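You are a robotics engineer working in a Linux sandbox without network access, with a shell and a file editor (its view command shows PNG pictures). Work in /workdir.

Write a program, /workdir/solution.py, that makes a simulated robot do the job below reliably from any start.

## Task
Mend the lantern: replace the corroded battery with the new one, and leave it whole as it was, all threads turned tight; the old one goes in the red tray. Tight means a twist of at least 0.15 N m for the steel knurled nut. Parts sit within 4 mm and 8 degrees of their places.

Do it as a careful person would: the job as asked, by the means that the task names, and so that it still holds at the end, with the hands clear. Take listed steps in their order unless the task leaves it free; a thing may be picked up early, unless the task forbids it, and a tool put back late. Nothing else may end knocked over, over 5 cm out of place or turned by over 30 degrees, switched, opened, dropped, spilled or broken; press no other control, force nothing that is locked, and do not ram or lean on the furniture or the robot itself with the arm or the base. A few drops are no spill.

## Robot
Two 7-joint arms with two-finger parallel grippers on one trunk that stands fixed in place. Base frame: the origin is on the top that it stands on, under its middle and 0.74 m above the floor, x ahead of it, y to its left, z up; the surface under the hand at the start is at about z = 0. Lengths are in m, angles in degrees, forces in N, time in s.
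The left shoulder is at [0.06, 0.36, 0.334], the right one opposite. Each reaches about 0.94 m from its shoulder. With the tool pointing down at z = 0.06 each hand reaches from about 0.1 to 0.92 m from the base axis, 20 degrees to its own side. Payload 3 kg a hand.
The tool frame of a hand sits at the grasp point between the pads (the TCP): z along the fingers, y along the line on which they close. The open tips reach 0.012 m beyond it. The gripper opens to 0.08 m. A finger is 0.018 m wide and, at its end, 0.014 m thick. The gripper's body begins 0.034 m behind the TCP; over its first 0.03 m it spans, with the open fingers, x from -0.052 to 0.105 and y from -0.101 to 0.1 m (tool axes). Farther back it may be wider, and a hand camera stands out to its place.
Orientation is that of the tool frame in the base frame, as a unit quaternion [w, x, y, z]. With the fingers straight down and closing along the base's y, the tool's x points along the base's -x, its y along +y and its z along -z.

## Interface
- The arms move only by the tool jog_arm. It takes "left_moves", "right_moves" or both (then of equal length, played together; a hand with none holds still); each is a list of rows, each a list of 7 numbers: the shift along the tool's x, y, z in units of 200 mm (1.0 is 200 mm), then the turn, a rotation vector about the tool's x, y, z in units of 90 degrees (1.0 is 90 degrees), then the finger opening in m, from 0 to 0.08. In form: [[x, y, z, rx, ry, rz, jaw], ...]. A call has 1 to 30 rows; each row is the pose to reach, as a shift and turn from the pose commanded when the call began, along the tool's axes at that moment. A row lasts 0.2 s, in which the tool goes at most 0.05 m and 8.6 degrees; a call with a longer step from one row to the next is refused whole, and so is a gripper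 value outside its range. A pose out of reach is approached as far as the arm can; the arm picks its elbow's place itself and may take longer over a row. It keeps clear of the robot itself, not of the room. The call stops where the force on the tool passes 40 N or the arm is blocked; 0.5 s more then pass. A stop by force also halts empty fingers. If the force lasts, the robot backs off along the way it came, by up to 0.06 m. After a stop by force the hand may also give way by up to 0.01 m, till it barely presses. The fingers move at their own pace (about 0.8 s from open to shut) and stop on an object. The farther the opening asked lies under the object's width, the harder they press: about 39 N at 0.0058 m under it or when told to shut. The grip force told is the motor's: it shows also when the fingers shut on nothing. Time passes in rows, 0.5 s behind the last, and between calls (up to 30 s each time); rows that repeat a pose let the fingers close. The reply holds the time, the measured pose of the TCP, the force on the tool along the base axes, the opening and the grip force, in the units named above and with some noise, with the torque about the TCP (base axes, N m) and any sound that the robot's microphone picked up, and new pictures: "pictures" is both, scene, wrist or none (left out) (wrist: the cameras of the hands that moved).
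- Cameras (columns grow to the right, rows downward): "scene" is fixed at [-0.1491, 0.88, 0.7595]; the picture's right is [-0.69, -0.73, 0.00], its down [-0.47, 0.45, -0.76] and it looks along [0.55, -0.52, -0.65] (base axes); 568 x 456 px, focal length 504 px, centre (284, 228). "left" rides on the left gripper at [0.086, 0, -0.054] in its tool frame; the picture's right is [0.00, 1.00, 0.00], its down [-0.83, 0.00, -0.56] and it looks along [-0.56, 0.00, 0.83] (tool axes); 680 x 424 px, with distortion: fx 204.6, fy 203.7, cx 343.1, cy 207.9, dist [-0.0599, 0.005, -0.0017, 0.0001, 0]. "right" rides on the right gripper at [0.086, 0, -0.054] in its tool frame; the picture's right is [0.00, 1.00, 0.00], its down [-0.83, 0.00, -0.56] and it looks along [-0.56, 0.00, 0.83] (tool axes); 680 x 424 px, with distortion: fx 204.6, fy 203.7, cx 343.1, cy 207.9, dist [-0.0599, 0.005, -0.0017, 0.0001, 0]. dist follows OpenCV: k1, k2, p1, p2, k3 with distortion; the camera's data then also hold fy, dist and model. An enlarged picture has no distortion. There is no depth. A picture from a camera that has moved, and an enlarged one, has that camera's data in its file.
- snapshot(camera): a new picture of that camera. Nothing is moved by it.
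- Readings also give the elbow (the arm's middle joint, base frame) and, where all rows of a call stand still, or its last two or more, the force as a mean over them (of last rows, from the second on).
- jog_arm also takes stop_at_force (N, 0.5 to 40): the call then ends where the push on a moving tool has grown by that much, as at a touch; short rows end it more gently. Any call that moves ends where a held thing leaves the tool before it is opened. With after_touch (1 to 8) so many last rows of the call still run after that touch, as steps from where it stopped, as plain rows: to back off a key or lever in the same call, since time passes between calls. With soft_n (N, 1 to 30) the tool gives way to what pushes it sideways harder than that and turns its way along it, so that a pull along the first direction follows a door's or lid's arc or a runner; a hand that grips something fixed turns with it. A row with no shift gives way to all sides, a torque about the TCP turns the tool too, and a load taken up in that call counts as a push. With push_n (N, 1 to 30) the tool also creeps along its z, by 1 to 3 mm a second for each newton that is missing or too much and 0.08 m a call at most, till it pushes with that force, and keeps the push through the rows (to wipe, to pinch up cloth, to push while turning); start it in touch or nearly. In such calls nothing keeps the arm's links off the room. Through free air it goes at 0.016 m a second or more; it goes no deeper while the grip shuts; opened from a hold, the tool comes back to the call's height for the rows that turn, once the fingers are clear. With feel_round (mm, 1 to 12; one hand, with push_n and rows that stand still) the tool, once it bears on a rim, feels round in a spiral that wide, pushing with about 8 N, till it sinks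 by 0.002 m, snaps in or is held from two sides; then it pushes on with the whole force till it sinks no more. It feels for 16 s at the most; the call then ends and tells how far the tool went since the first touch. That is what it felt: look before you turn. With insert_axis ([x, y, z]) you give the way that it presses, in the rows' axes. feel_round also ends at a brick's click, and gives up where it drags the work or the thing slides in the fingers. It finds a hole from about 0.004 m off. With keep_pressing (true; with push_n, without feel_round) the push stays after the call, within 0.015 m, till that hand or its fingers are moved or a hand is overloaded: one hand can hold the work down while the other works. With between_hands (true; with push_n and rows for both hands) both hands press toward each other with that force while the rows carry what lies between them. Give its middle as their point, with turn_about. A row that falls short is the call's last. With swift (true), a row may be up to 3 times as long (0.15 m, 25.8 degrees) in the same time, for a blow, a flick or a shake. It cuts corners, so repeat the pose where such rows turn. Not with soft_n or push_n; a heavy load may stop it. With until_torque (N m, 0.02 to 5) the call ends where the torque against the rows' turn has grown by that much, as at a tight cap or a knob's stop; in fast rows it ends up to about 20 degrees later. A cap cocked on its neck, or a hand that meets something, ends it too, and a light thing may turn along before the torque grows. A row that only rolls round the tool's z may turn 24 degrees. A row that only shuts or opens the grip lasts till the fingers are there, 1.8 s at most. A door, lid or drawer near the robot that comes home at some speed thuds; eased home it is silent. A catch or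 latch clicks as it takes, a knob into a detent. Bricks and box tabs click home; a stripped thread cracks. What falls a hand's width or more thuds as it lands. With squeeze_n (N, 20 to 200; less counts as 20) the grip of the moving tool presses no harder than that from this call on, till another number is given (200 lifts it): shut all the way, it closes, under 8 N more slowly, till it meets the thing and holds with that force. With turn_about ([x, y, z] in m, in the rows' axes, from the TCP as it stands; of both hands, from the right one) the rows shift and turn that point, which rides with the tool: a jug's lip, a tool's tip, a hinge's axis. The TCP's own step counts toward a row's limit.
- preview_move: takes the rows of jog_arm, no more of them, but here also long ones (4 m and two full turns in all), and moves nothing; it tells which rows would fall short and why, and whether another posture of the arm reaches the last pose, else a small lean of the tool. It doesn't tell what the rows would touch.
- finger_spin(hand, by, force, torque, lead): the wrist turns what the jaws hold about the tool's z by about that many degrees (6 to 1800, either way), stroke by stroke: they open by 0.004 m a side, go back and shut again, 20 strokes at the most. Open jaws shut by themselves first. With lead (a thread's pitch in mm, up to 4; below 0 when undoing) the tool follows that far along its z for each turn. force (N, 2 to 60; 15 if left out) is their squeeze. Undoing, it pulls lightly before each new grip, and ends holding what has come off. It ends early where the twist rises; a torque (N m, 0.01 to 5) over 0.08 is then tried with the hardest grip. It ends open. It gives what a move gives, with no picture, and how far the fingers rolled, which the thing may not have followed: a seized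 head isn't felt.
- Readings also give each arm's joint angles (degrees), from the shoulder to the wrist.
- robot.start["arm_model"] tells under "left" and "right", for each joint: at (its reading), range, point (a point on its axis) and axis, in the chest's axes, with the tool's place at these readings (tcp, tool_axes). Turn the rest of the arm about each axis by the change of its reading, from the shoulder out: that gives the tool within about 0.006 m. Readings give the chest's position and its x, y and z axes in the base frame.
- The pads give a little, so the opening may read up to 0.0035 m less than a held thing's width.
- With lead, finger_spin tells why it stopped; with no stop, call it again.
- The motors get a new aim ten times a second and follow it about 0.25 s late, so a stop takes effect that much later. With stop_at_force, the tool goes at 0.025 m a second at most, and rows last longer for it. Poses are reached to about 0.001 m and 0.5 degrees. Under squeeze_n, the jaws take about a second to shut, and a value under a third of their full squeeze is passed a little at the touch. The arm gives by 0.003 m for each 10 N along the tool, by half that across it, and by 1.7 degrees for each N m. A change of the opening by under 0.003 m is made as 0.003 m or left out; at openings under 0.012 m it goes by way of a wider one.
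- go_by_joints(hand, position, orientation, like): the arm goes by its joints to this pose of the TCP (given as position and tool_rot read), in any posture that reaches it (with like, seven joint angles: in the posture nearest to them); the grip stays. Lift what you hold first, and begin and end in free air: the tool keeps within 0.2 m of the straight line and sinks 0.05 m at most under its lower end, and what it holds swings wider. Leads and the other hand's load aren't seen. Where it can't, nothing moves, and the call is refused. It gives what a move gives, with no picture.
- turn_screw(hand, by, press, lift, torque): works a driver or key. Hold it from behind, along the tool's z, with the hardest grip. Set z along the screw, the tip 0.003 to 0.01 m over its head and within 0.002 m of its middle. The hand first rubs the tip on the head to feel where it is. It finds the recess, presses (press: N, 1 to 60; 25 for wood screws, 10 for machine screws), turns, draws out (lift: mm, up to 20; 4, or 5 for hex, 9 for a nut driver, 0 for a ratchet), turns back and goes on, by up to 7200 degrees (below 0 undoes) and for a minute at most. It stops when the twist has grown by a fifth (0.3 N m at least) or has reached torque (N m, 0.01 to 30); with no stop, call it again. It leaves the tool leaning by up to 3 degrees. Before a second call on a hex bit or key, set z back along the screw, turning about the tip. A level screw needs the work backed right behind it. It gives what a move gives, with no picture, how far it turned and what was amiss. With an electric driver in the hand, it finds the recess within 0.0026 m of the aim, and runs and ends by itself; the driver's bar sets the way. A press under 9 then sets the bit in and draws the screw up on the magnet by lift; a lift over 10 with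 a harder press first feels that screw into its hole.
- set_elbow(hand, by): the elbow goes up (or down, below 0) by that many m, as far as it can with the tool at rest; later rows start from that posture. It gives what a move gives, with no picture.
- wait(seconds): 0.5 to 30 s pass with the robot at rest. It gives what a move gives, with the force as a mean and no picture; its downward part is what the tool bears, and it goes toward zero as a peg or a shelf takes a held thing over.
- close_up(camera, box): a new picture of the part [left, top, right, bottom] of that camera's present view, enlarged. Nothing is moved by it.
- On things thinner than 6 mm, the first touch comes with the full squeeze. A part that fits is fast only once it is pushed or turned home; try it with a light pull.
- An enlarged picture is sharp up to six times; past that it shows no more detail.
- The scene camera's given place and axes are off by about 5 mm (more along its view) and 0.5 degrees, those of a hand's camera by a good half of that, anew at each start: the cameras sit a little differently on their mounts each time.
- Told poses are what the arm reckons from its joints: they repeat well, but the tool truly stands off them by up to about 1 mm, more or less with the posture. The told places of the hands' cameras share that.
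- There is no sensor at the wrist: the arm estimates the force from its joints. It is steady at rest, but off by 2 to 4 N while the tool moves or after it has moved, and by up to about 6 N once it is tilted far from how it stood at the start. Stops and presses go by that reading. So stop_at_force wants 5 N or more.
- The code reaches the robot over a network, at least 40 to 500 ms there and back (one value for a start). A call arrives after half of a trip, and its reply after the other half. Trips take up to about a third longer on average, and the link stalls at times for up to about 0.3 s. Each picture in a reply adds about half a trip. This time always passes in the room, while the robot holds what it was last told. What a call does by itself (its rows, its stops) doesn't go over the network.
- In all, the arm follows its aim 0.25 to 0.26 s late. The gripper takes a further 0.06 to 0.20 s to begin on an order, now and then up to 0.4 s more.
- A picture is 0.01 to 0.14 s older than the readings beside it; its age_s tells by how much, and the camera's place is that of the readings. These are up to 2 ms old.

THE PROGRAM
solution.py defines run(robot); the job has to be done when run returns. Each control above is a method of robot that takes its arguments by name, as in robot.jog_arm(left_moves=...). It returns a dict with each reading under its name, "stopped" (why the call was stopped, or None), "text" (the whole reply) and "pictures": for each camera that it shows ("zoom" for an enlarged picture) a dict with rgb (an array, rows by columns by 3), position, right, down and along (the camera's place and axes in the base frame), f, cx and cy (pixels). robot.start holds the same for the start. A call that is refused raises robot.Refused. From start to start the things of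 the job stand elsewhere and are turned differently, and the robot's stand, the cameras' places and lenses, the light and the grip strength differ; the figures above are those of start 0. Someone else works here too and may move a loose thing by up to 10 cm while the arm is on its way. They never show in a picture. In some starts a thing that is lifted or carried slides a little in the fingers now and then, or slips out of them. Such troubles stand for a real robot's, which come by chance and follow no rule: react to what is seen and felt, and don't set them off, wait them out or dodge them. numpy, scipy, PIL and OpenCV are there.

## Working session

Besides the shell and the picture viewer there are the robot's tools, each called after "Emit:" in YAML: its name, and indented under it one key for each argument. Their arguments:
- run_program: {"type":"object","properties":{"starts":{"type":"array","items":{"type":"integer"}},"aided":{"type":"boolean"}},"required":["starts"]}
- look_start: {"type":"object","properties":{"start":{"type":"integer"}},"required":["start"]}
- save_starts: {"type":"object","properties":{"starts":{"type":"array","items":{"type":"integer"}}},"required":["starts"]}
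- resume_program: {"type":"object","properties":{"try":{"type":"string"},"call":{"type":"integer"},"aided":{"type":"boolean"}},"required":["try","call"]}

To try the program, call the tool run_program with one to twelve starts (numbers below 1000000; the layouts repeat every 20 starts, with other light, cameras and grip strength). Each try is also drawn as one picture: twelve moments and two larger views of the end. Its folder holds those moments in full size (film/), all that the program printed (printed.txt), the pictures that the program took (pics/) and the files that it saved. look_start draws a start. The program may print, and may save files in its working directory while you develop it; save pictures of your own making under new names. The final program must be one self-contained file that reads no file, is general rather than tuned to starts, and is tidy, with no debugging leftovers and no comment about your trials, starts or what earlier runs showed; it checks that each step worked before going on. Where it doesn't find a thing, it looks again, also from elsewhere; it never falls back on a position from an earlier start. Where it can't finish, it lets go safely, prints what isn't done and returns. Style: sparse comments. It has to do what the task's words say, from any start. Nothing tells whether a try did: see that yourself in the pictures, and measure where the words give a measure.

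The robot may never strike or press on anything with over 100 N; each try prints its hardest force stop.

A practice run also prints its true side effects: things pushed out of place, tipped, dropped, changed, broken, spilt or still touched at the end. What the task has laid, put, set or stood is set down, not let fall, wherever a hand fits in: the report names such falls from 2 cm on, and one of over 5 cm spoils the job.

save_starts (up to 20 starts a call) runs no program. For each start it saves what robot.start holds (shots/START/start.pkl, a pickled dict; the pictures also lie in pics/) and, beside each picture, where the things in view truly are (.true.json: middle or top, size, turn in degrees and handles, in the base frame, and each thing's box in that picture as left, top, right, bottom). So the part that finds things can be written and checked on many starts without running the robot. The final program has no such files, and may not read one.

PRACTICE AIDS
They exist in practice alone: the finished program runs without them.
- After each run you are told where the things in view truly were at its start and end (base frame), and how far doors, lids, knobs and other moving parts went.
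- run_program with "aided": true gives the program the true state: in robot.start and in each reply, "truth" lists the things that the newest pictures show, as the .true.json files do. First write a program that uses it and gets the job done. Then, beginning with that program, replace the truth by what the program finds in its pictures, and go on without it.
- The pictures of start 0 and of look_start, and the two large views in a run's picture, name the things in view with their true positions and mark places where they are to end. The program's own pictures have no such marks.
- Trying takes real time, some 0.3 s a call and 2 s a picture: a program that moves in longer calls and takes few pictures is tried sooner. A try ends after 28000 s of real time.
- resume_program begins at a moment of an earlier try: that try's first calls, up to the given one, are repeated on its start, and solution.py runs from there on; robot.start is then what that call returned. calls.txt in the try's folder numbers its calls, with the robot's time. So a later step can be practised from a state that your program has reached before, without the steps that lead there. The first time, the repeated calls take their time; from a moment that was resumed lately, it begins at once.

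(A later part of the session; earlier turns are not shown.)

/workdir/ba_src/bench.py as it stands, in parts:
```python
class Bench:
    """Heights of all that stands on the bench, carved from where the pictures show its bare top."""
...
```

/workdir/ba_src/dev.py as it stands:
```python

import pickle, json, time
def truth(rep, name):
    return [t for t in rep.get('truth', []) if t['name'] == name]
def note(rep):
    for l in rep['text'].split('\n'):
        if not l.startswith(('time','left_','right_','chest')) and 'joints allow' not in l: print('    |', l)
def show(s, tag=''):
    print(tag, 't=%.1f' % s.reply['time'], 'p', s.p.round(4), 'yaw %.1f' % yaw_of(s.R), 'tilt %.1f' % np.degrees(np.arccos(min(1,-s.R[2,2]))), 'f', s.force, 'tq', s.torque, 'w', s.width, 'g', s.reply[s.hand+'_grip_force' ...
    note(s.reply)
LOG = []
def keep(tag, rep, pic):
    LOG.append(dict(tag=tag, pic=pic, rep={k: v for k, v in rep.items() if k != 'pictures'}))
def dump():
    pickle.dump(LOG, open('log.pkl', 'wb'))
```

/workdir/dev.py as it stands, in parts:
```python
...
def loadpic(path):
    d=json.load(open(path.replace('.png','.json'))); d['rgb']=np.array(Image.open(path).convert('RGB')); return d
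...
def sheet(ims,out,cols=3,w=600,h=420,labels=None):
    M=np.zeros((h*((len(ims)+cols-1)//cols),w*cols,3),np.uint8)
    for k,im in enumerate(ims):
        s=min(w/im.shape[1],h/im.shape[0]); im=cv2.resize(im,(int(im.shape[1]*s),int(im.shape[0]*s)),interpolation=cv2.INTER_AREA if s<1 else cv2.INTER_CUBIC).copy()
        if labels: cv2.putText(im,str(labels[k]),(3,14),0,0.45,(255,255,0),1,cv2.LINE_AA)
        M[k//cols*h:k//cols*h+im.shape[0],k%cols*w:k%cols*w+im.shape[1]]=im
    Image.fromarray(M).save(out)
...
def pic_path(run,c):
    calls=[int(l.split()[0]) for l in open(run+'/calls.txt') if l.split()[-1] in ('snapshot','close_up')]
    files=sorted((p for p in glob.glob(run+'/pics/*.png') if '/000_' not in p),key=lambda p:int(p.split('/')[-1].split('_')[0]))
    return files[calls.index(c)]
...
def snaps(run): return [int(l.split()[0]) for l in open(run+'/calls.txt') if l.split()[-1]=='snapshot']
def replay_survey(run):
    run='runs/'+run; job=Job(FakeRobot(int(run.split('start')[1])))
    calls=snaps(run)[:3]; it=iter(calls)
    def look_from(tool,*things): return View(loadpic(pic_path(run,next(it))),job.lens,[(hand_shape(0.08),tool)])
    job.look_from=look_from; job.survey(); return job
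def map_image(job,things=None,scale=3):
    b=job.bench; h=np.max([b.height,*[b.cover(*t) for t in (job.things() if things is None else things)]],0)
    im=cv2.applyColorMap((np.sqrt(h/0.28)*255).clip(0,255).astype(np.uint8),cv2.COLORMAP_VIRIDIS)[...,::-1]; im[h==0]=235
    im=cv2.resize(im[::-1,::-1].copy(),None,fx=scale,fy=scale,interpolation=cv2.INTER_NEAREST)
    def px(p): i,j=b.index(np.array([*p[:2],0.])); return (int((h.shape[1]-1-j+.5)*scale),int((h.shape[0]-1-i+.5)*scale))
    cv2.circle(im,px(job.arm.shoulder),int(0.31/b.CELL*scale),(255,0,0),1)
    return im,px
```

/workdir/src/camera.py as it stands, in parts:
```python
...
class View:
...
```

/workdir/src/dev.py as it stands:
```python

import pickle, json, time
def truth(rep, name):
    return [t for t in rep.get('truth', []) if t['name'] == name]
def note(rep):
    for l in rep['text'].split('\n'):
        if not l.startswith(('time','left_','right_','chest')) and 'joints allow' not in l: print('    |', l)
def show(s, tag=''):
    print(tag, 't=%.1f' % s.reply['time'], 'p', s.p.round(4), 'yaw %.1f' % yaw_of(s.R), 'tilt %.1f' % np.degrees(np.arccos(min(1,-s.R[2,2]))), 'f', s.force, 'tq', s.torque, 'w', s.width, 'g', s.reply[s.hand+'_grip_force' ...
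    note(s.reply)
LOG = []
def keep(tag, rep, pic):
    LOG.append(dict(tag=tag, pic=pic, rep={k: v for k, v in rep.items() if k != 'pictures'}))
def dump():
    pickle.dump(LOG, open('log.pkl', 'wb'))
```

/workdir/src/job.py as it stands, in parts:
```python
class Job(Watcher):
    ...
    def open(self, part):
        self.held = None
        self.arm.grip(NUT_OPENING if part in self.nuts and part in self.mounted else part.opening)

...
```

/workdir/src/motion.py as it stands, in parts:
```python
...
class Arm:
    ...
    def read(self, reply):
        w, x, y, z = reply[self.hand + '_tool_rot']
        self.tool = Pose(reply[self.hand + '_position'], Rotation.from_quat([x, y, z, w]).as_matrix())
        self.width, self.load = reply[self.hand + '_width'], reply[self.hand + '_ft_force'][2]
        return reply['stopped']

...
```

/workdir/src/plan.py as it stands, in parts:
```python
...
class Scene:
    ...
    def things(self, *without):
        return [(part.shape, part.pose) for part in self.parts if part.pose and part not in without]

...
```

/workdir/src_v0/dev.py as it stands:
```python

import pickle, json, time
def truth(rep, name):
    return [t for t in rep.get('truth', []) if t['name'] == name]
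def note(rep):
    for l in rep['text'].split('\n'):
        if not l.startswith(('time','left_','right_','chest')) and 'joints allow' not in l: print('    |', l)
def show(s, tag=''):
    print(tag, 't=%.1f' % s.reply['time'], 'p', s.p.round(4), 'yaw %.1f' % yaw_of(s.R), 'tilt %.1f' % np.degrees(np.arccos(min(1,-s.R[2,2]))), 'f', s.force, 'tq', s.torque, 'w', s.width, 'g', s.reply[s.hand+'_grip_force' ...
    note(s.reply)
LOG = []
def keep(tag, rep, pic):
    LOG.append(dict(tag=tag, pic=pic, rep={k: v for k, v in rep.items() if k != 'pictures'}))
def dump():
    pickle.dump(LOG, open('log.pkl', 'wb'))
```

Emit:
run_program:
  starts: [12]
  aided: true

```text
start 12: the program ran to its end; ended at 93 s after 45 calls; force stops 0; side effects: none; picture: runs/021_start12/film.png
truly, at the start (base frame, m): orange lantern middle [0.298, 0.413, 0.074], turned -79.0 degrees; new battery middle [0.331, 0.223, 0.053], turned -84.0 degrees; lantern hood middle [0.321, 0.417, 0.101], turned -79.0 degrees; lantern handle middle [0.321, 0.417, 0.147], turned -79.0 degrees; steel knurled nut middle [0.313, 0.459, 0.138], turned -79.0 degrees; steel knurled nut middle [0.329, 0.375, 0.138], turned -79.0 degrees; scrap tray top [0.295, 0.578, 0.004], turned -67.0 degrees; leaflet middle [0.549, 0.468, 0.133], turned -91.0 degrees; leaflet middle [0.582, -0.12, 0.133], turned -90.0 degrees; red tray middle [0.295, 0.578, 0.015], turned -67.0 degrees; long valve cover middle [0.398, 0.03, 0.007], turned -90.0 degrees; red bolt carton middle [0.408, 0.284, 0.01], turned -98.0 degrees; rubber valve cap middle [0.283, 0.094, 0.006], turned -90.0 degrees; rubber valve cap middle [0.283, 0.048, 0.006], turned -90.0 degrees; rubber valve cap middle [0.283, 0.002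, 0.006], turned -90.0 degrees; refilled battery middle [0.298, -0.12, 0.058], turned -90.0 degrees
truly, at the end (base frame, m): orange lantern middle [0.298, 0.413, 0.074], turned -79.0 degrees; new battery middle [0.331, 0.223, 0.053], turned -84.0 degrees; lantern hood middle [0.321, 0.417, 0.101], turned -79.0 degrees; lantern handle middle [0.321, 0.417, 0.147], turned -79.0 degrees; steel knurled nut middle [0.313, 0.459, 0.138], turned -79.0 degrees; steel knurled nut middle [0.329, 0.375, 0.138], turned -79.0 degrees; scrap tray top [0.295, 0.578, 0.004], turned -67.0 degrees; rubber valve cap middle [0.283, 0.094, 0.006], turned -90.0 degrees; rubber valve cap middle [0.283, 0.048, 0.006], turned -90.0 degrees; rubber valve cap middle [0.233, 0.094, 0.006], turned -90.0 degrees; rubber valve cap middle [0.233, 0.048, 0.006], turned -90.0 degrees; rubber valve cap middle [0.283, 0.002, 0.006], turned -90.0 degrees; long valve cover middle [0.398, 0.03, 0.007], turned -90.0 degrees; rubber valve cap middle [0.233, 0.002, 0.006], turned -90.0 degrees; refilled battery middle [0.298, -0.12, 0.058], turned -90.0 degrees; red bolt carton middle [0.408, 0.284, 0.01], turned -98.0 degrees
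truly, parts that move: flat brown box inner wall turns from 90 (shut) to 0 (open) degrees: 0 at the start, 0 to 0 on the way, 0 at the end; flat brown box right front ear turns from 90 (shut) to 0 (open) degrees: -0 at the start, -0 to -0 on the way, -0 at the end; flat brown box wall top turns from 90 (shut) to 0 (open) degrees: -0 at the start, -0 to -0 on the way, -0 at the end; flat brown box front wall turns from 90 (shut) to 0 (open) degrees: -0 at the start, -0 to -0 on the way, -0 at the end; flat brown box right side turns from 90 (shut) to 0 (open) degrees: -0 at the start, -0 to -0 on the way, -0 at the end
-50 30 model 0.0149 touch True [0.1691 0.2199 0.0152]
-50 45 model 0.0148 touch True [0.1699 0.2199 0.015 ]
130 -45 model 0.0495 touch True [0.1701 0.2197 0.0317]
130 -60 model 0.0764 touch True [0.1704 0.2198 0.0601]
130 -75 model 0.0980 touch True [0.1702 0.2202 0.0878]
```

```bash
cd /workdir && cat runs/021_start12/prev.txt; cat > /tmp/t.py <<'E'
exec(open('/workdir/dev.py').read())
run='runs/021_start12'
job=replay_survey('021_start12'); ims=[map_image(job)[0]]
V=[View(loadpic(pic_path(run,c)),job.lens) for c in snaps(run)]
for ks in ((0,1,2,3),(0,1,2,3,4,5)):
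    job.bench=Bench([V[k] for k in ks],job.arm.shoulder,job.things()); ims.append(map_image(job)[0])
ims+=[v.rgb.astype(np.uint8) for v in V[3:]]
sheet(ims,'v/m.png',3,500,328)
E
python3 /tmp/t.py
```

```text
-140
  every row is in reach
  every row is in reach
  every row is in reach
  every row is in reach
  left hand would fall short: row 6 (row 6: the arm would meet the robot's body; short by 0.035 m and 0.0 degree
-50
  every row is in reach
  every row is in reach
  every row is in reach
  left hand would fall short: row 5, 6 (row 5: the arm would meet the robot's body; short by 0.006 m and 0.0 deg
  left hand would fall short: row 4, 5, 6 (row 4: the arm would meet the robot's body; short by 0.041 m and 0.0 
40
  every row is in reach
  every row is in reach
  every row is in reach
  left hand would fall short: row 5, 6 (row 5: the arm would meet the robot's body; short by 0.025 m and 0.0 deg
  left hand would fall short: row 4, 5, 6 (row 4: joint 7 at its end (1 is at the shoulder); short by 0.006 m an
```

View /workdir/v/m.png

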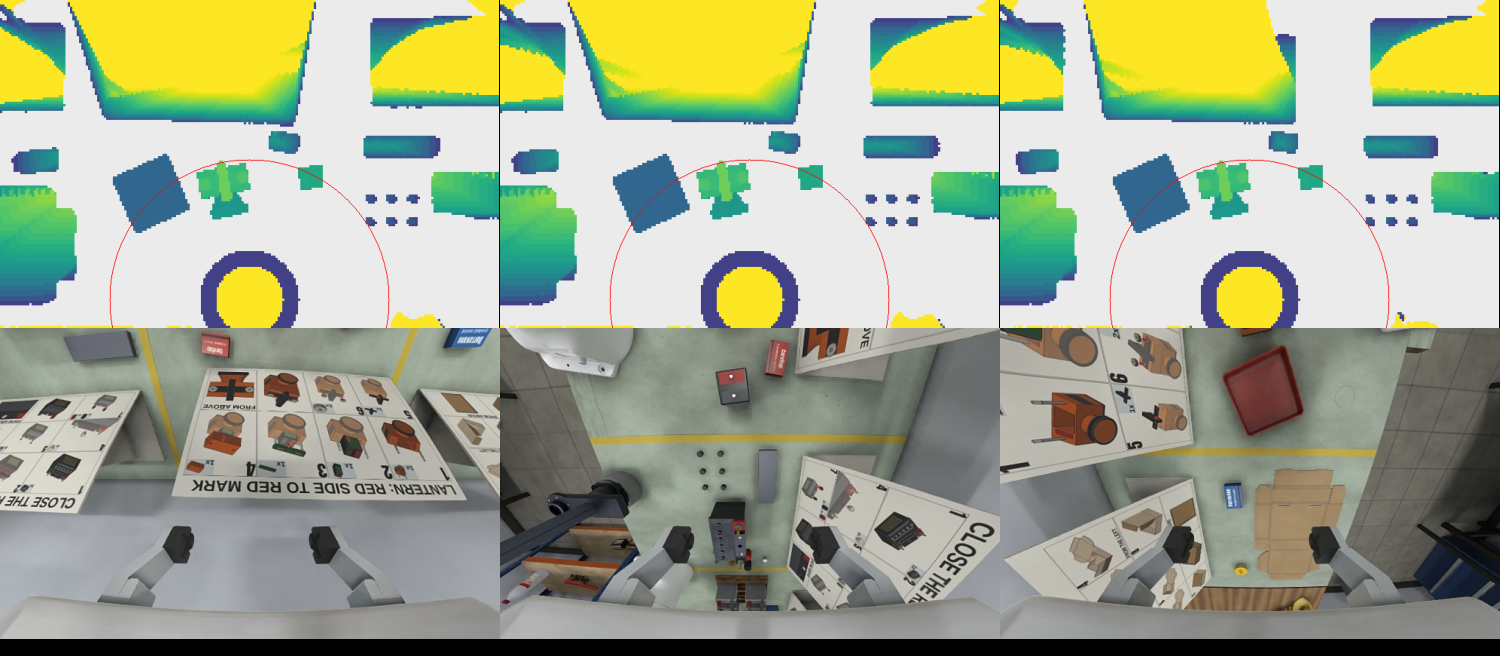

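```bash
cd /workdir && ls && wc -l src/*.py && cat build.sh && cat src/motion.py src/camera.py src/shape.py
```

```text
__pycache__
ba.out
ba.py
ba_src
build.sh
dev.py
geo.py
ik.py
kin.py
mont.py
pics
runs
shots
solution.py
src
src_v0
start0
t1.py
t2.py
t3.py
t4.py
t5.py
t6.py
t7.py
t8.py
tab.py
tn.sh
tv.sh
v
   72 src/base0.py
   44 src/bench.py
   92 src/camera.py
   15 src/dev.py
  350 src/job.py
  114 src/look.py
  179 src/motion.py
   83 src/parts.py
  123 src/plan.py
  206 src/shape.py
   83 src/trace.py
   41 src/x1.py
   34 src/x2.py
   28 src/x3.py
 1464 total
#!/bin/sh
cd /workdir/src && cat motion.py camera.py shape.py parts.py bench.py plan.py look.py job.py "$@" > ../solution.py && cd .. && python3 -m py_compile solution.py && wc -l solution.py
from functools import cached_property, lru_cache

import cv2
import numpy as np
from scipy import ndimage
from scipy.spatial import ConvexHull
from scipy.spatial.transform import Rotation

UP = np.array([0.0, 0.0, 1.0])
DOWN = np.diag([-1.0, 1.0, -1.0])


class Trouble(Exception):
    pass


def turn(axis, degrees):
    return Rotation.from_euler(axis, degrees, degrees=True).as_matrix()


def down(yaw, pitch=0.0):
    """Fingers down, hand camera looking toward yaw; pitch leans the wrist that way too."""
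    return turn('z', yaw) @ turn('y', pitch) @ DOWN


def wrap(angle, period=360.0):
    return (angle + period / 2) % period - period / 2


def heading(v):
    return np.degrees(np.arctan2(v[..., 1], v[..., 0]))


def yaw_of(R):
    return heading(R[:, 1]) - 90


def rotvec(R):
    return Rotation.from_matrix(R).as_rotvec()


def spin(v):
    return Rotation.from_rotvec(v).as_matrix()


class Pose:
    def __init__(self, p, R=np.eye(3)):
        self.p, self.R = np.array(p, float), R

    def __matmul__(self, other):
        return Pose(self.place(other.p), self.R @ other.R)

    def place(self, points):
        return np.asarray(points, float) @ self.R.T + self.p

    def local(self, points):
        return (np.asarray(points, float) - self.p) @ self.R

    def inverse(self):
        return Pose(self.local(np.zeros(3)), self.R.T)

    def nudged(self, d):
        return Pose(self.p + d[:3], spin(d[3:]) @ self.R)

    def way_to(self, other):
        return np.concatenate([other.p - self.p, rotvec(other.R @ self.R.T)])

    def apart(self, other):
        """Distance and angle."""
        d = self.way_to(other)
        return np.array([np.linalg.norm(d[:3]), np.degrees(np.linalg.norm(d[3:]))])

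    def raised(self, height):
        return Pose(self.p + UP * height, self.R)

    def at_least(self, z):
        return self.raised(max(z - self.p[2], 0))

    def backed(self, length):
        return Pose(self.p - self.R[:, 2] * length, self.R)

    def turned(self, degrees):
        return Pose(self.p, turn('z', degrees) @ self.R)

    @property
    def yaw(self):
        return heading(self.R[:, 0])


def standing(x, y, z=0.0, yaw=0.0):
    return Pose([x, y, z], turn('z', yaw))


class Arm:
    WRIST, CRANK = 0.207, 0.088
    FOREARM = np.array([(inward, side, rise) for inward, rise in ((0.04, -0.05), (0.09, -0.065), (0.14, -0.045), (0.18, -0.01))
                        for side in (-0.07, -0.035, 0, 0.035, 0.07)])

    def __init__(self, robot, hand):
        self.robot, self.hand, self.jaw = robot, hand, 0.08
        self.shoulder = np.add(robot.start['chest position'], robot.start['arm_model'][hand]['point'][0])
        self.mid_roll = -45 if hand == 'left' else 45
        self.read(robot.start)
        self.aim = self.tool

    def read(self, reply):
        w, x, y, z = reply[self.hand + '_tool_rot']
        self.tool = Pose(reply[self.hand + '_position'], Rotation.from_quat([x, y, z, w]).as_matrix())
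        self.width, self.load = reply[self.hand + '_width'], reply[self.hand + '_ft_force'][2]
        return reply['stopped']

    def reaches(self, p, R, margin=0.0):
        """Whether the tool can stand at p, and come to it from above."""
        to_shoulder = self.shoulder - p + self.WRIST * R[:, 2] - np.multiply.outer(np.linspace(0, 0.16, 5), UP)[:, None]
        along = to_shoulder @ R[:, 2]
        span = np.hypot(along, np.sqrt(np.sum(to_shoulder ** 2, -1) - along ** 2) - self.CRANK)
        roll = wrap(yaw_of(R) - heading(p - self.shoulder) - self.mid_roll)
        return np.all((span > 0.219 + margin) & (span < 0.67 - margin), 0) & (np.abs(roll) < 154 - 800 * margin)

    def forearm(self, p, R):
        """Points under the wrist and the forearm while the tool is at p."""
        wrist = p - self.WRIST * R[:, 2]
        inward = (self.shoulder - wrist) * [1, 1, 0]
        inward /= np.linalg.norm(inward, axis=-1, keepdims=True)
        axes = np.stack(np.broadcast_arrays(inward, np.cross(UP, inward), UP), -2)
        return wrist[..., None, :] + self.FOREARM @ axes

    def polar(self, pose):
        """The wrist's bearing, distance and height from the shoulder, the tool's lean, and its roll."""
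        wrist = pose.backed(self.WRIST).p - self.shoulder
        R = turn('z', -heading(wrist)) @ pose.R
        lean = np.cross(R[:, 2], UP)
        lean /= np.sinc(np.arccos(min(-R[2, 2], 1)) / np.pi)
        roll = wrap(yaw_of(spin(-lean) @ R) - self.mid_roll)
        return np.array([heading(wrist), np.hypot(*wrist[:2]), wrist[2], *lean, roll])

    def from_polar(self, bearing, distance, height, *lean_and_roll):
        *lean, roll = lean_and_roll
        arm = Pose(self.shoulder, turn('z', bearing)) @ Pose([distance, 0, height], spin(lean) @ down(roll + self.mid_roll))
        return arm.backed(-self.WRIST)

    def steps(self, way, step, arc=False):
        """Poses along the way, no more than step apart; with arc, the way leads round the shoulder."""
        poses = []
        for start, end in zip(way, way[1:]):
            def pose(t):
                if arc:
                    return self.from_polar(*(self.polar(start) * (1 - t) + self.polar(end) * t))
                return start.nudged(start.way_to(end) * t)

            pace = 100 * np.max([pose(t).apart(pose(t + 0.01)) for t in (0, 0.5, 0.99)], 0)
            n = max(1, int(np.ceil(np.max(pace / [step, min(8.0, step * 400)]))))
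            poses += [pose(k / n) for k in range(1, n + 1)]
        return poses

    def row(self, pose, jaw):
        step = self.aim.inverse() @ pose
        return [*(step.p / 0.2).tolist(), *(rotvec(step.R) / (np.pi / 2)).tolist(), float(jaw)]

    def jog(self, poses_and_jaws, pressing=False, **options):
        """Returns whether a touch ended the move. Rows count from the commanded pose, which aim keeps track of."""
        rows = [self.row(*item) for item in poses_and_jaws]
        stopped = self.read(self.robot.jog_arm(**{self.hand + '_moves': rows}, **options))
        self.aim, self.jaw = poses_and_jaws[-1]
        miss = np.max(self.aim.apart(self.tool) / [0.002, 1.7]) * (not pressing)
        self.aim = self.aim.nudged(self.aim.way_to(self.tool) * (1.0 if stopped or miss > 1 else 0.0 if pressing else 0.3))
        if stopped and 'force on the tool changed' in stopped:
            return True
        if stopped or miss > 3:
            raise Trouble(stopped or 'the arm fell short')
        return False

    def go(self, *way, jaw=None, step=0.04, arc=False, **options):
        poses = self.steps([self.aim, *way], step, arc)
        jaw = self.jaw if jaw is None else jaw
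        return any(self.jog([(pose, jaw) for pose in poses[k:k + 30]], **options) for k in range(0, len(poses), 30))

    def grip(self, jaw):
        self.jog([(self.aim, jaw)] * 2)


COLOURS = ('green', 'orange', 'red', 'dark', 'steel', 'grey', 'bench', 'tape')
BENCH = np.array([-0.055, 0.115])


def ramp(value, zero, one):
    return np.clip((value - zero) / (one - zero), 0, 1)


def chroma(rgb):
    return -np.diff(np.log(rgb + 8), axis=-1)


class Lens:
    """What is learnt about a camera: how it sits off its told place, and its colour cast."""

    def __init__(self):
        self.mount, self.cast = np.zeros(6), np.zeros(2)


class View:
    def __init__(self, picture, lens, hidden_by=()):
        self.rgb = np.array(picture['rgb'][..., :3], np.float32)
        self.smooth = cv2.GaussianBlur(self.rgb, (0, 0), 0.8)
        self.size = np.array(self.rgb.shape[1::-1])
        axes = np.array([picture['right'], picture['down'], picture['along']], float)
        self.told = Pose(picture['position'], Rotation.from_matrix(axes.T).as_matrix())
        self.focal = np.array([picture['f'], picture.get('fy') or picture['f']], float)
        self.centre = np.array([picture['cx'], picture['cy']], float)
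        self.dist = np.array(picture.get('dist', np.zeros(5)), float)
        self.lens, self.hidden_by = lens, list(hidden_by)

    @cached_property
    def colours(self):
        """How much each pixel looks like each of COLOURS."""
        level = self.smooth.mean(2)
        rg, gb = np.moveaxis(chroma(self.smooth) - self.lens.cast, 2, 0)
        tint = np.hypot(rg, gb)
        off_bench = np.hypot((gb - rg - BENCH[1] + BENCH[0]) / 2, (rg + gb - BENCH.sum()) / 2.5)
        bench = ramp(off_bench, 0.055, 0.025) * ramp(level, 50, 75)
        return np.array([
            ramp(rg, -0.15, -0.32),
            ramp(rg, 0.2, 0.4) * ramp(gb - 0.4 * rg, -0.03, 0.1),
            ramp(rg, 0.25, 0.5) * ramp(gb - 0.4 * rg, 0.05, -0.08),
            ramp(level, 160, 60) * ramp(tint, 0.4, 0.2) * (1 - bench),
            np.maximum(ramp(level, 70, 110) * ramp(tint, 0.25, 0.12) * ramp(gb - rg, 0.14, 0.07), ramp(level, 215, 240)),
            ramp(tint, 0.35, 0.2) * (1 - bench),
            bench,
            ramp(gb - rg, 0.15, 0.25) * ramp(rg + gb, 0.1, 0.2) * ramp(rg, -0.15, -0.08) * ramp(level, 50, 75)], np.float32)

    @cached_property
    def bare(self):
        level = self.smooth.mean(2)
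        spotless = ramp(level / (cv2.morphologyEx(level, cv2.MORPH_CLOSE, np.ones((13, 13))) + 1), 0.6, 0.8)
        return cv2.erode(cv2.medianBlur(self.colours[-2] + self.colours[-1], 5) * spotless, np.ones((3, 3)))

    def camera(self, extra=0.0):
        d = self.lens.mount + extra
        return self.told @ Pose(d[:3], spin(d[3:]))

    def project(self, points, extra=0.0):
        q = self.camera(extra).local(points)
        depth = np.maximum(q[..., 2], 1e-4)
        x, y = q[..., 0] / depth, q[..., 1] / depth
        k1, k2, p1, p2, k3 = self.dist
        r = np.minimum(x * x + y * y, 9.0)
        gain = 1 + r * (k1 + r * (k2 + r * k3))
        uv = np.stack([x * gain + 2 * p1 * x * y + p2 * (r + 2 * x * x),
                       y * gain + p1 * (r + 2 * y * y) + 2 * p2 * x * y], -1)
        return np.clip(uv * self.focal + self.centre, -1e4, 1e4)

    def inside(self, uv, margin=2):
        return np.all((uv > margin) & (uv < self.size - 1 - margin), -1)

    def unhidden(self, points, things):
        eye, seen = self.camera().p, np.ones(len(points), bool)
        for shape, pose in [*things, *self.hidden_by]:
            seen &= ~shape.hides(pose.local(points), pose.local(eye))
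        return seen


def lookup(image, uv, outside=0.0):
    flat = uv.astype(np.float32).reshape(-1, uv.shape[-2], 2)
    out = cv2.remap(image, flat, None, cv2.INTER_LINEAR, borderValue=(outside,) * 4)
    return out.reshape(uv.shape[:-1] + image.shape[2:])


def grid(centre, half, cell, z):
    x = centre[0] + np.arange(-half[0], half[0] + cell / 2, cell)
    y = centre[1] + np.arange(-half[1], half[1] + cell / 2, cell)
    return np.stack(np.broadcast_arrays(x[:, None], y[None, :], z), -1)


def box(x, y, z, corner=0.0):
    """Corner points in mm; x and y are half sizes or ranges, z is a range."""
    spans = [(-s, s) if np.isscalar(s) else s for s in (x, y, z)]
    rounding = [(1, 0, 0), (0, 1, 0), (0, 0, 1), (.707, .707, 0), (.707, 0, .707), (0, .707, .707)]
    return np.unique([[spans[k][s[k]] + (2 * s[k] - 1) * corner * (d[k] - 1) for k in range(3)]
                      for s in np.ndindex(2, 2, 2) for d in rounding], axis=0)


def ring(x, radius, z, n=24):
    a = np.arange(n) * 2 * np.pi / n
    return np.stack([x + radius * np.cos(a), radius * np.sin(a), np.full(n, float(z))], -1)


def lathe(x, *profile):
    return np.vstack([ring(x, radius, z) for radius, z in profile])


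def patch(x, y, z):
    return np.array([[x[0], -y, z], [x[1], -y, z], [x[1], y, z], [x[0], y, z]], float)


class Shape:
    """Convex pieces (colour, points in mm), and outlines on upward faces with their colour on the left."""

    def __init__(self, pieces, marks=()):
        self.pieces, self.marks, self.planes, edges, tints = pieces, marks, [], [], []
        for colour, points in pieces:
            hull = ConvexHull(points / 1000)
            self.planes.append(np.unique(hull.equations.round(6), axis=0))
            for i, k in np.ndindex(len(hull.simplices), 3):
                j = hull.neighbors[i, k]
                m, n = hull.equations[[i, j], :3]
                if j > i and m @ n < 0.9999:
                    edges.append([*hull.points[np.delete(hull.simplices[i], k)], m, n, (m + n) / 2])
                    tints.append(COLOURS.index(colour))
        for colour, points in marks:
            for a, b in zip(points / 1000, np.roll(points, -1, 0) / 1000):
                edges.append([a, b, UP, UP, np.cross(b - a, UP) / np.linalg.norm(b - a)])
                tints.append(COLOURS.index(colour))
        self.a, self.b, self.m, self.n, self.out = np.array(edges).transpose(1, 0, 2)
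        self.tint, self.bend = np.array(tints), np.sum(self.m * self.n, 1)
        self.corners = np.vstack([points for _, points in pieces]) / 1000

    def hides(self, points, eye):
        hidden = np.zeros(len(points), bool)
        for planes in self.planes:
            start = points @ planes[:, :3].T + planes[:, 3] + 0.0002
            rise = (eye - points) @ planes[:, :3].T
            t = -start / np.where(np.abs(rise) < 1e-12, 1e-12, rise)
            hidden |= np.where(rise < 0, t, 0).max(1, initial=0) < np.where(rise >= 0, t, 1).min(1, initial=1)
        return hidden

    @cached_property
    def cloud(self):
        points = np.linspace(self.a, self.b, 11).reshape(-1, 3)
        points = np.vstack([points * [k, k, 1] for k in (1, 0.5, 0)])
        return points[np.unique((points / 0.012).round(), axis=0, return_index=True)[1]]

    @cached_property
    def from_above(self):
        """Points on the upper side with their colours, and points just beside the shape."""
        low, high = self.corners.min(0), self.corners.max(0)
        cell = np.sqrt(np.prod((high - low)[:2])) / 14
        points = grid((low + high) / 2, (high - low) / 2 + 2.5 * cell, cell, -1.0)
        tint = np.full(points.shape[:2], -1)
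        for (colour, _), planes in zip(self.pieces, self.planes):
            slope = np.where(np.abs(planes[:, 2]) < 1e-6, 1e-9, planes[:, 2])
            z = -(points[..., :2] @ planes[:, :2].T + planes[:, 3]) / slope
            top = np.where(slope > 0, z, 9).min(2)
            higher = (top > np.where(slope < 0, z, -9).max(2)) & (top > points[..., 2])
            points[higher, 2], tint[higher] = top[higher], COLOURS.index(colour)
        for colour, outline in self.marks:
            a = outline / 1000
            left = np.cross(np.roll(a, -1, 0) - a, points[..., None, :] - a)[..., 2] > 0
            tint[left.all(2) & (np.abs(points[..., 2] - a[0, 2]) < 0.002)] = COLOURS.index(colour)
        gap, nearest = ndimage.distance_transform_edt(tint < 0, return_indices=True)
        points[..., 2] = points[tuple(nearest)][..., 2]
        return points[tint >= 0], tint[tint >= 0], points[(gap > 1.2) & (gap < 2.3)]

    def outline(self, pose, view, spacing, others=()):
        """Points on the edges in view, the outward way in the picture, and the colour that ends there (-1: none)."""
        sight = pose.local(view.camera().p) - self.a
        first, second = np.sum(self.m * sight, 1) > 0, np.sum(self.n * sight, 1) > 0
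        crease = first & second & (self.bend < 0.5)
        shown = np.flatnonzero((first != second) | crease | (first & (self.bend == 1)))
        a, b = pose.place(self.a[shown]), pose.place(self.b[shown])
        length = np.clip(np.linalg.norm(view.project(a) - view.project(b), axis=1), 1e-6, 600)
        ends = np.cumsum(length)
        at = np.arange(0, ends[-1], spacing)
        k = np.searchsorted(ends, at)
        points = b[k] + (a - b)[k] * ((ends[k] - at) / length[k])[:, None]
        uv = view.project(points)
        across = (view.project(points + (b - a)[k] * 0.01) - uv)[:, ::-1] * [-1, 1]
        outward = view.project(points + self.out[shown[k]] @ pose.R.T * 1e-4) - uv
        across *= (np.sign(np.sum(across * outward, 1)) / (np.linalg.norm(across, axis=1) + 1e-12))[:, None]
        keep = view.inside(uv) & view.unhidden(points, [(self, pose), *others])
        return points[keep], across[keep], np.where(crease, -1, self.tint)[shown[k]][keep]


def nearest_edges(view, uv, across, tint, reach):
    """For each point the offset in pixels to the likeliest edge across it, and a weight for that."""
    offsets = np.arange(-reach - 3, reach + 3.1, 0.5)
    line = uv[:, None] + offsets[:, None] * across[:, None]
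    side = across[:, None, ::-1] * [-1, 1]
    profile = sum(lookup(view.smooth, line + k * side) for k in (-1.2, 0, 1.2)) / 3
    slope = np.linalg.norm(profile[:, 6:-4] - profile[:, 4:-6], axis=2)
    before, here, after = slope[:, :-2], slope[:, 1:-1], slope[:, 2:]
    strength = here / (profile[:, 6:-6].mean(2) + 40)
    agrees = np.zeros_like(here)
    for k in set(tint) - {-1}:
        colour = lookup(view.colours[k], line[tint == k])
        agrees[tint == k] = colour[:, 1:-11] - colour[:, 11:-1]
    peak = (here > before) & (here >= after) & (strength > 0.025) & view.inside(line[:, 6:-6])
    worth = peak * strength / (strength + 0.1) * np.clip(0.25 + agrees, 0.03, 1)
    offsets = offsets[6:-6]
    k = np.argmax(worth * np.exp(-0.5 * (offsets / (0.7 * reach)) ** 2), 1)
    i = np.arange(len(uv))
    bow = np.minimum(before - 2 * here + after, -1e-6)[i, k]
    return offsets[k] + np.clip(0.25 * (before - after)[i, k] / bow, -0.5, 0.5), worth[i, k]


FLAT = np.diag([0.02, 0.02, 0, 0, 0, 0.3])
SLID = np.diag([0, 0, 0.005, 0, 0, 0])
STUCK = np.diag([0.001, 0.001, 0.02, 0.05, 0.05, 0.02])
MOUNT = np.array([0.003, 0.003, 0.003, 0.006, 0.006, 0.006])


def fit(shape, pose, views, doubt=FLAT, others=(), reach=0.004, calibrate=False):
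    """Move the pose till the shape's edges lie on the pictures'; returns it and the share that do."""
    moved, share, lens = np.zeros(6), 0.0, views[0].lens
    for stage in (1, 1, 0.7, 0.5, 0.35, 0.25, 0.15, 0.1, 0, 0):
        H, g = np.eye(12), -np.concatenate([moved, lens.mount / MOUNT * calibrate])
        hits, total = 0.0, 1e-9
        for view in views:
            scale = view.focal[0] / np.linalg.norm(pose.place(shape.corners.mean(0)) - view.camera().p)
            span = int(np.clip(reach * stage * scale, 2, 30))
            points, across, tint = shape.outline(pose, view, 3, others)
            if len(points) < 5:
                continue
            uv = view.project(points)
            offset, worth = nearest_edges(view, uv, across, tint, span)
            shifts = [view.project(pose.nudged(d * 1e-3).place(pose.local(points))) for d in doubt.T]
            shifts += [view.project(points, d * 1e-3) for d in np.diag(MOUNT)] if calibrate else [uv] * 6
            J = np.sum((np.array(shifts) - uv) * across, 2).T * 1e3
            weight = worth / (1 + (offset / (0.35 * span)) ** 2) / span
            H += J.T @ (J * weight[:, None])
            g += J.T @ (offset * weight)
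            hits += np.sum((worth > 0) & (np.abs(offset) < max(1.0, 0.0005 * scale)))
            total += len(points)
        step = np.linalg.solve(H, g)
        pose, moved, share = pose.nudged(doubt @ step[:6]), moved + step[:6], hits / total
        lens.mount += step[6:] * MOUNT
    return pose, share


def best_fit(shape, guesses, view, doubt=FLAT, others=(), reach=0.004):
    best = (None, -1.0)
    for guess in guesses:
        best = max(best, fit(shape, guess, [view], doubt, others, reach), key=lambda found: found[1])
        if best[1] > 0.8:
            break
    return best


def around(pose):
    return [pose] + [Pose(pose.p + turn('z', yaw)[:, 0] * 0.005, pose.R) for yaw in range(0, 360, 60)]


def likeness(shape, R, places, views):
    """How well the colours seen agree with the shape standing at each of the places."""
    points, tint, beside = shape.from_above
    kinds, counts = np.unique(tint, return_counts=True)
    scores, weights = [], []
    for view in views:
        uv = view.project(places[:, None] + points @ R.T)
        shares = [lookup(view.colours[k], uv[:, tint == k]).mean(1) for k in kinds]
        spill = lookup(view.colours[kinds[0]], view.project(places[:, None] + beside @ R.T)).mean(1)
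        inner = np.exp(np.average(np.log(np.array(shares) + 0.05), 0, np.sqrt(counts)))
        scores.append(inner * (1 - 0.8 * spill))
        weights.append(view.inside(uv).mean(1) ** 2)
    return np.sum(np.multiply(scores, weights), 0) / (np.sum(weights, 0) + 0.3)


def search(shape, views, centre, half, others=(), period=360, tries=4):
    """The best fit of the shape standing within half of the centre, and the share of its edges found."""
    points, tint, _ = shape.from_above
    cell = min(np.ptp(points[:, :2], axis=0).min() / 6, 0.008)
    places = grid(centre, half, cell, 0.0)
    key = points[tint == tint.min()]
    seen = [lookup(v.colours[tint.min()], v.project(places + UP * np.median(key[:, 2])), np.nan) for v in views]
    away = ndimage.distance_transform_edt(np.nansum(np.subtract(seen, 0.5), 0) <= 0) * cell
    places = places[away < np.hypot(*key[:, :2].T).min() + 1.5 * cell]
    for twin in (pose.p for other, pose in others if other is shape):
        places = places[np.linalg.norm(places - twin, axis=1) > 5 * cell]
    yaws = np.arange(0, period, 12)
    scores = np.array([likeness(shape, turn('z', yaw), places, views) for yaw in yaws]) if len(places) else np.zeros(1)
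    found = [(0.0, None, 0.0)]
    while len(found) <= tries and scores.max() > max(0.2, found[-1][0]):
        i, j = np.unravel_index(scores.argmax(), scores.shape)
        scores[np.ix_(np.abs(wrap(yaws - yaws[i], period)) < 30, np.linalg.norm(places - places[j], axis=1) < 0.02)] = 0
        pose, share = fit(shape, standing(*places[j], yaws[i]), views, others=others, reach=0.008)
        found.append((share * likeness(shape, pose.R, pose.p[None], views)[0], pose, share))
        found.sort(key=lambda f: f[0])
    return found[-1][1:]
```

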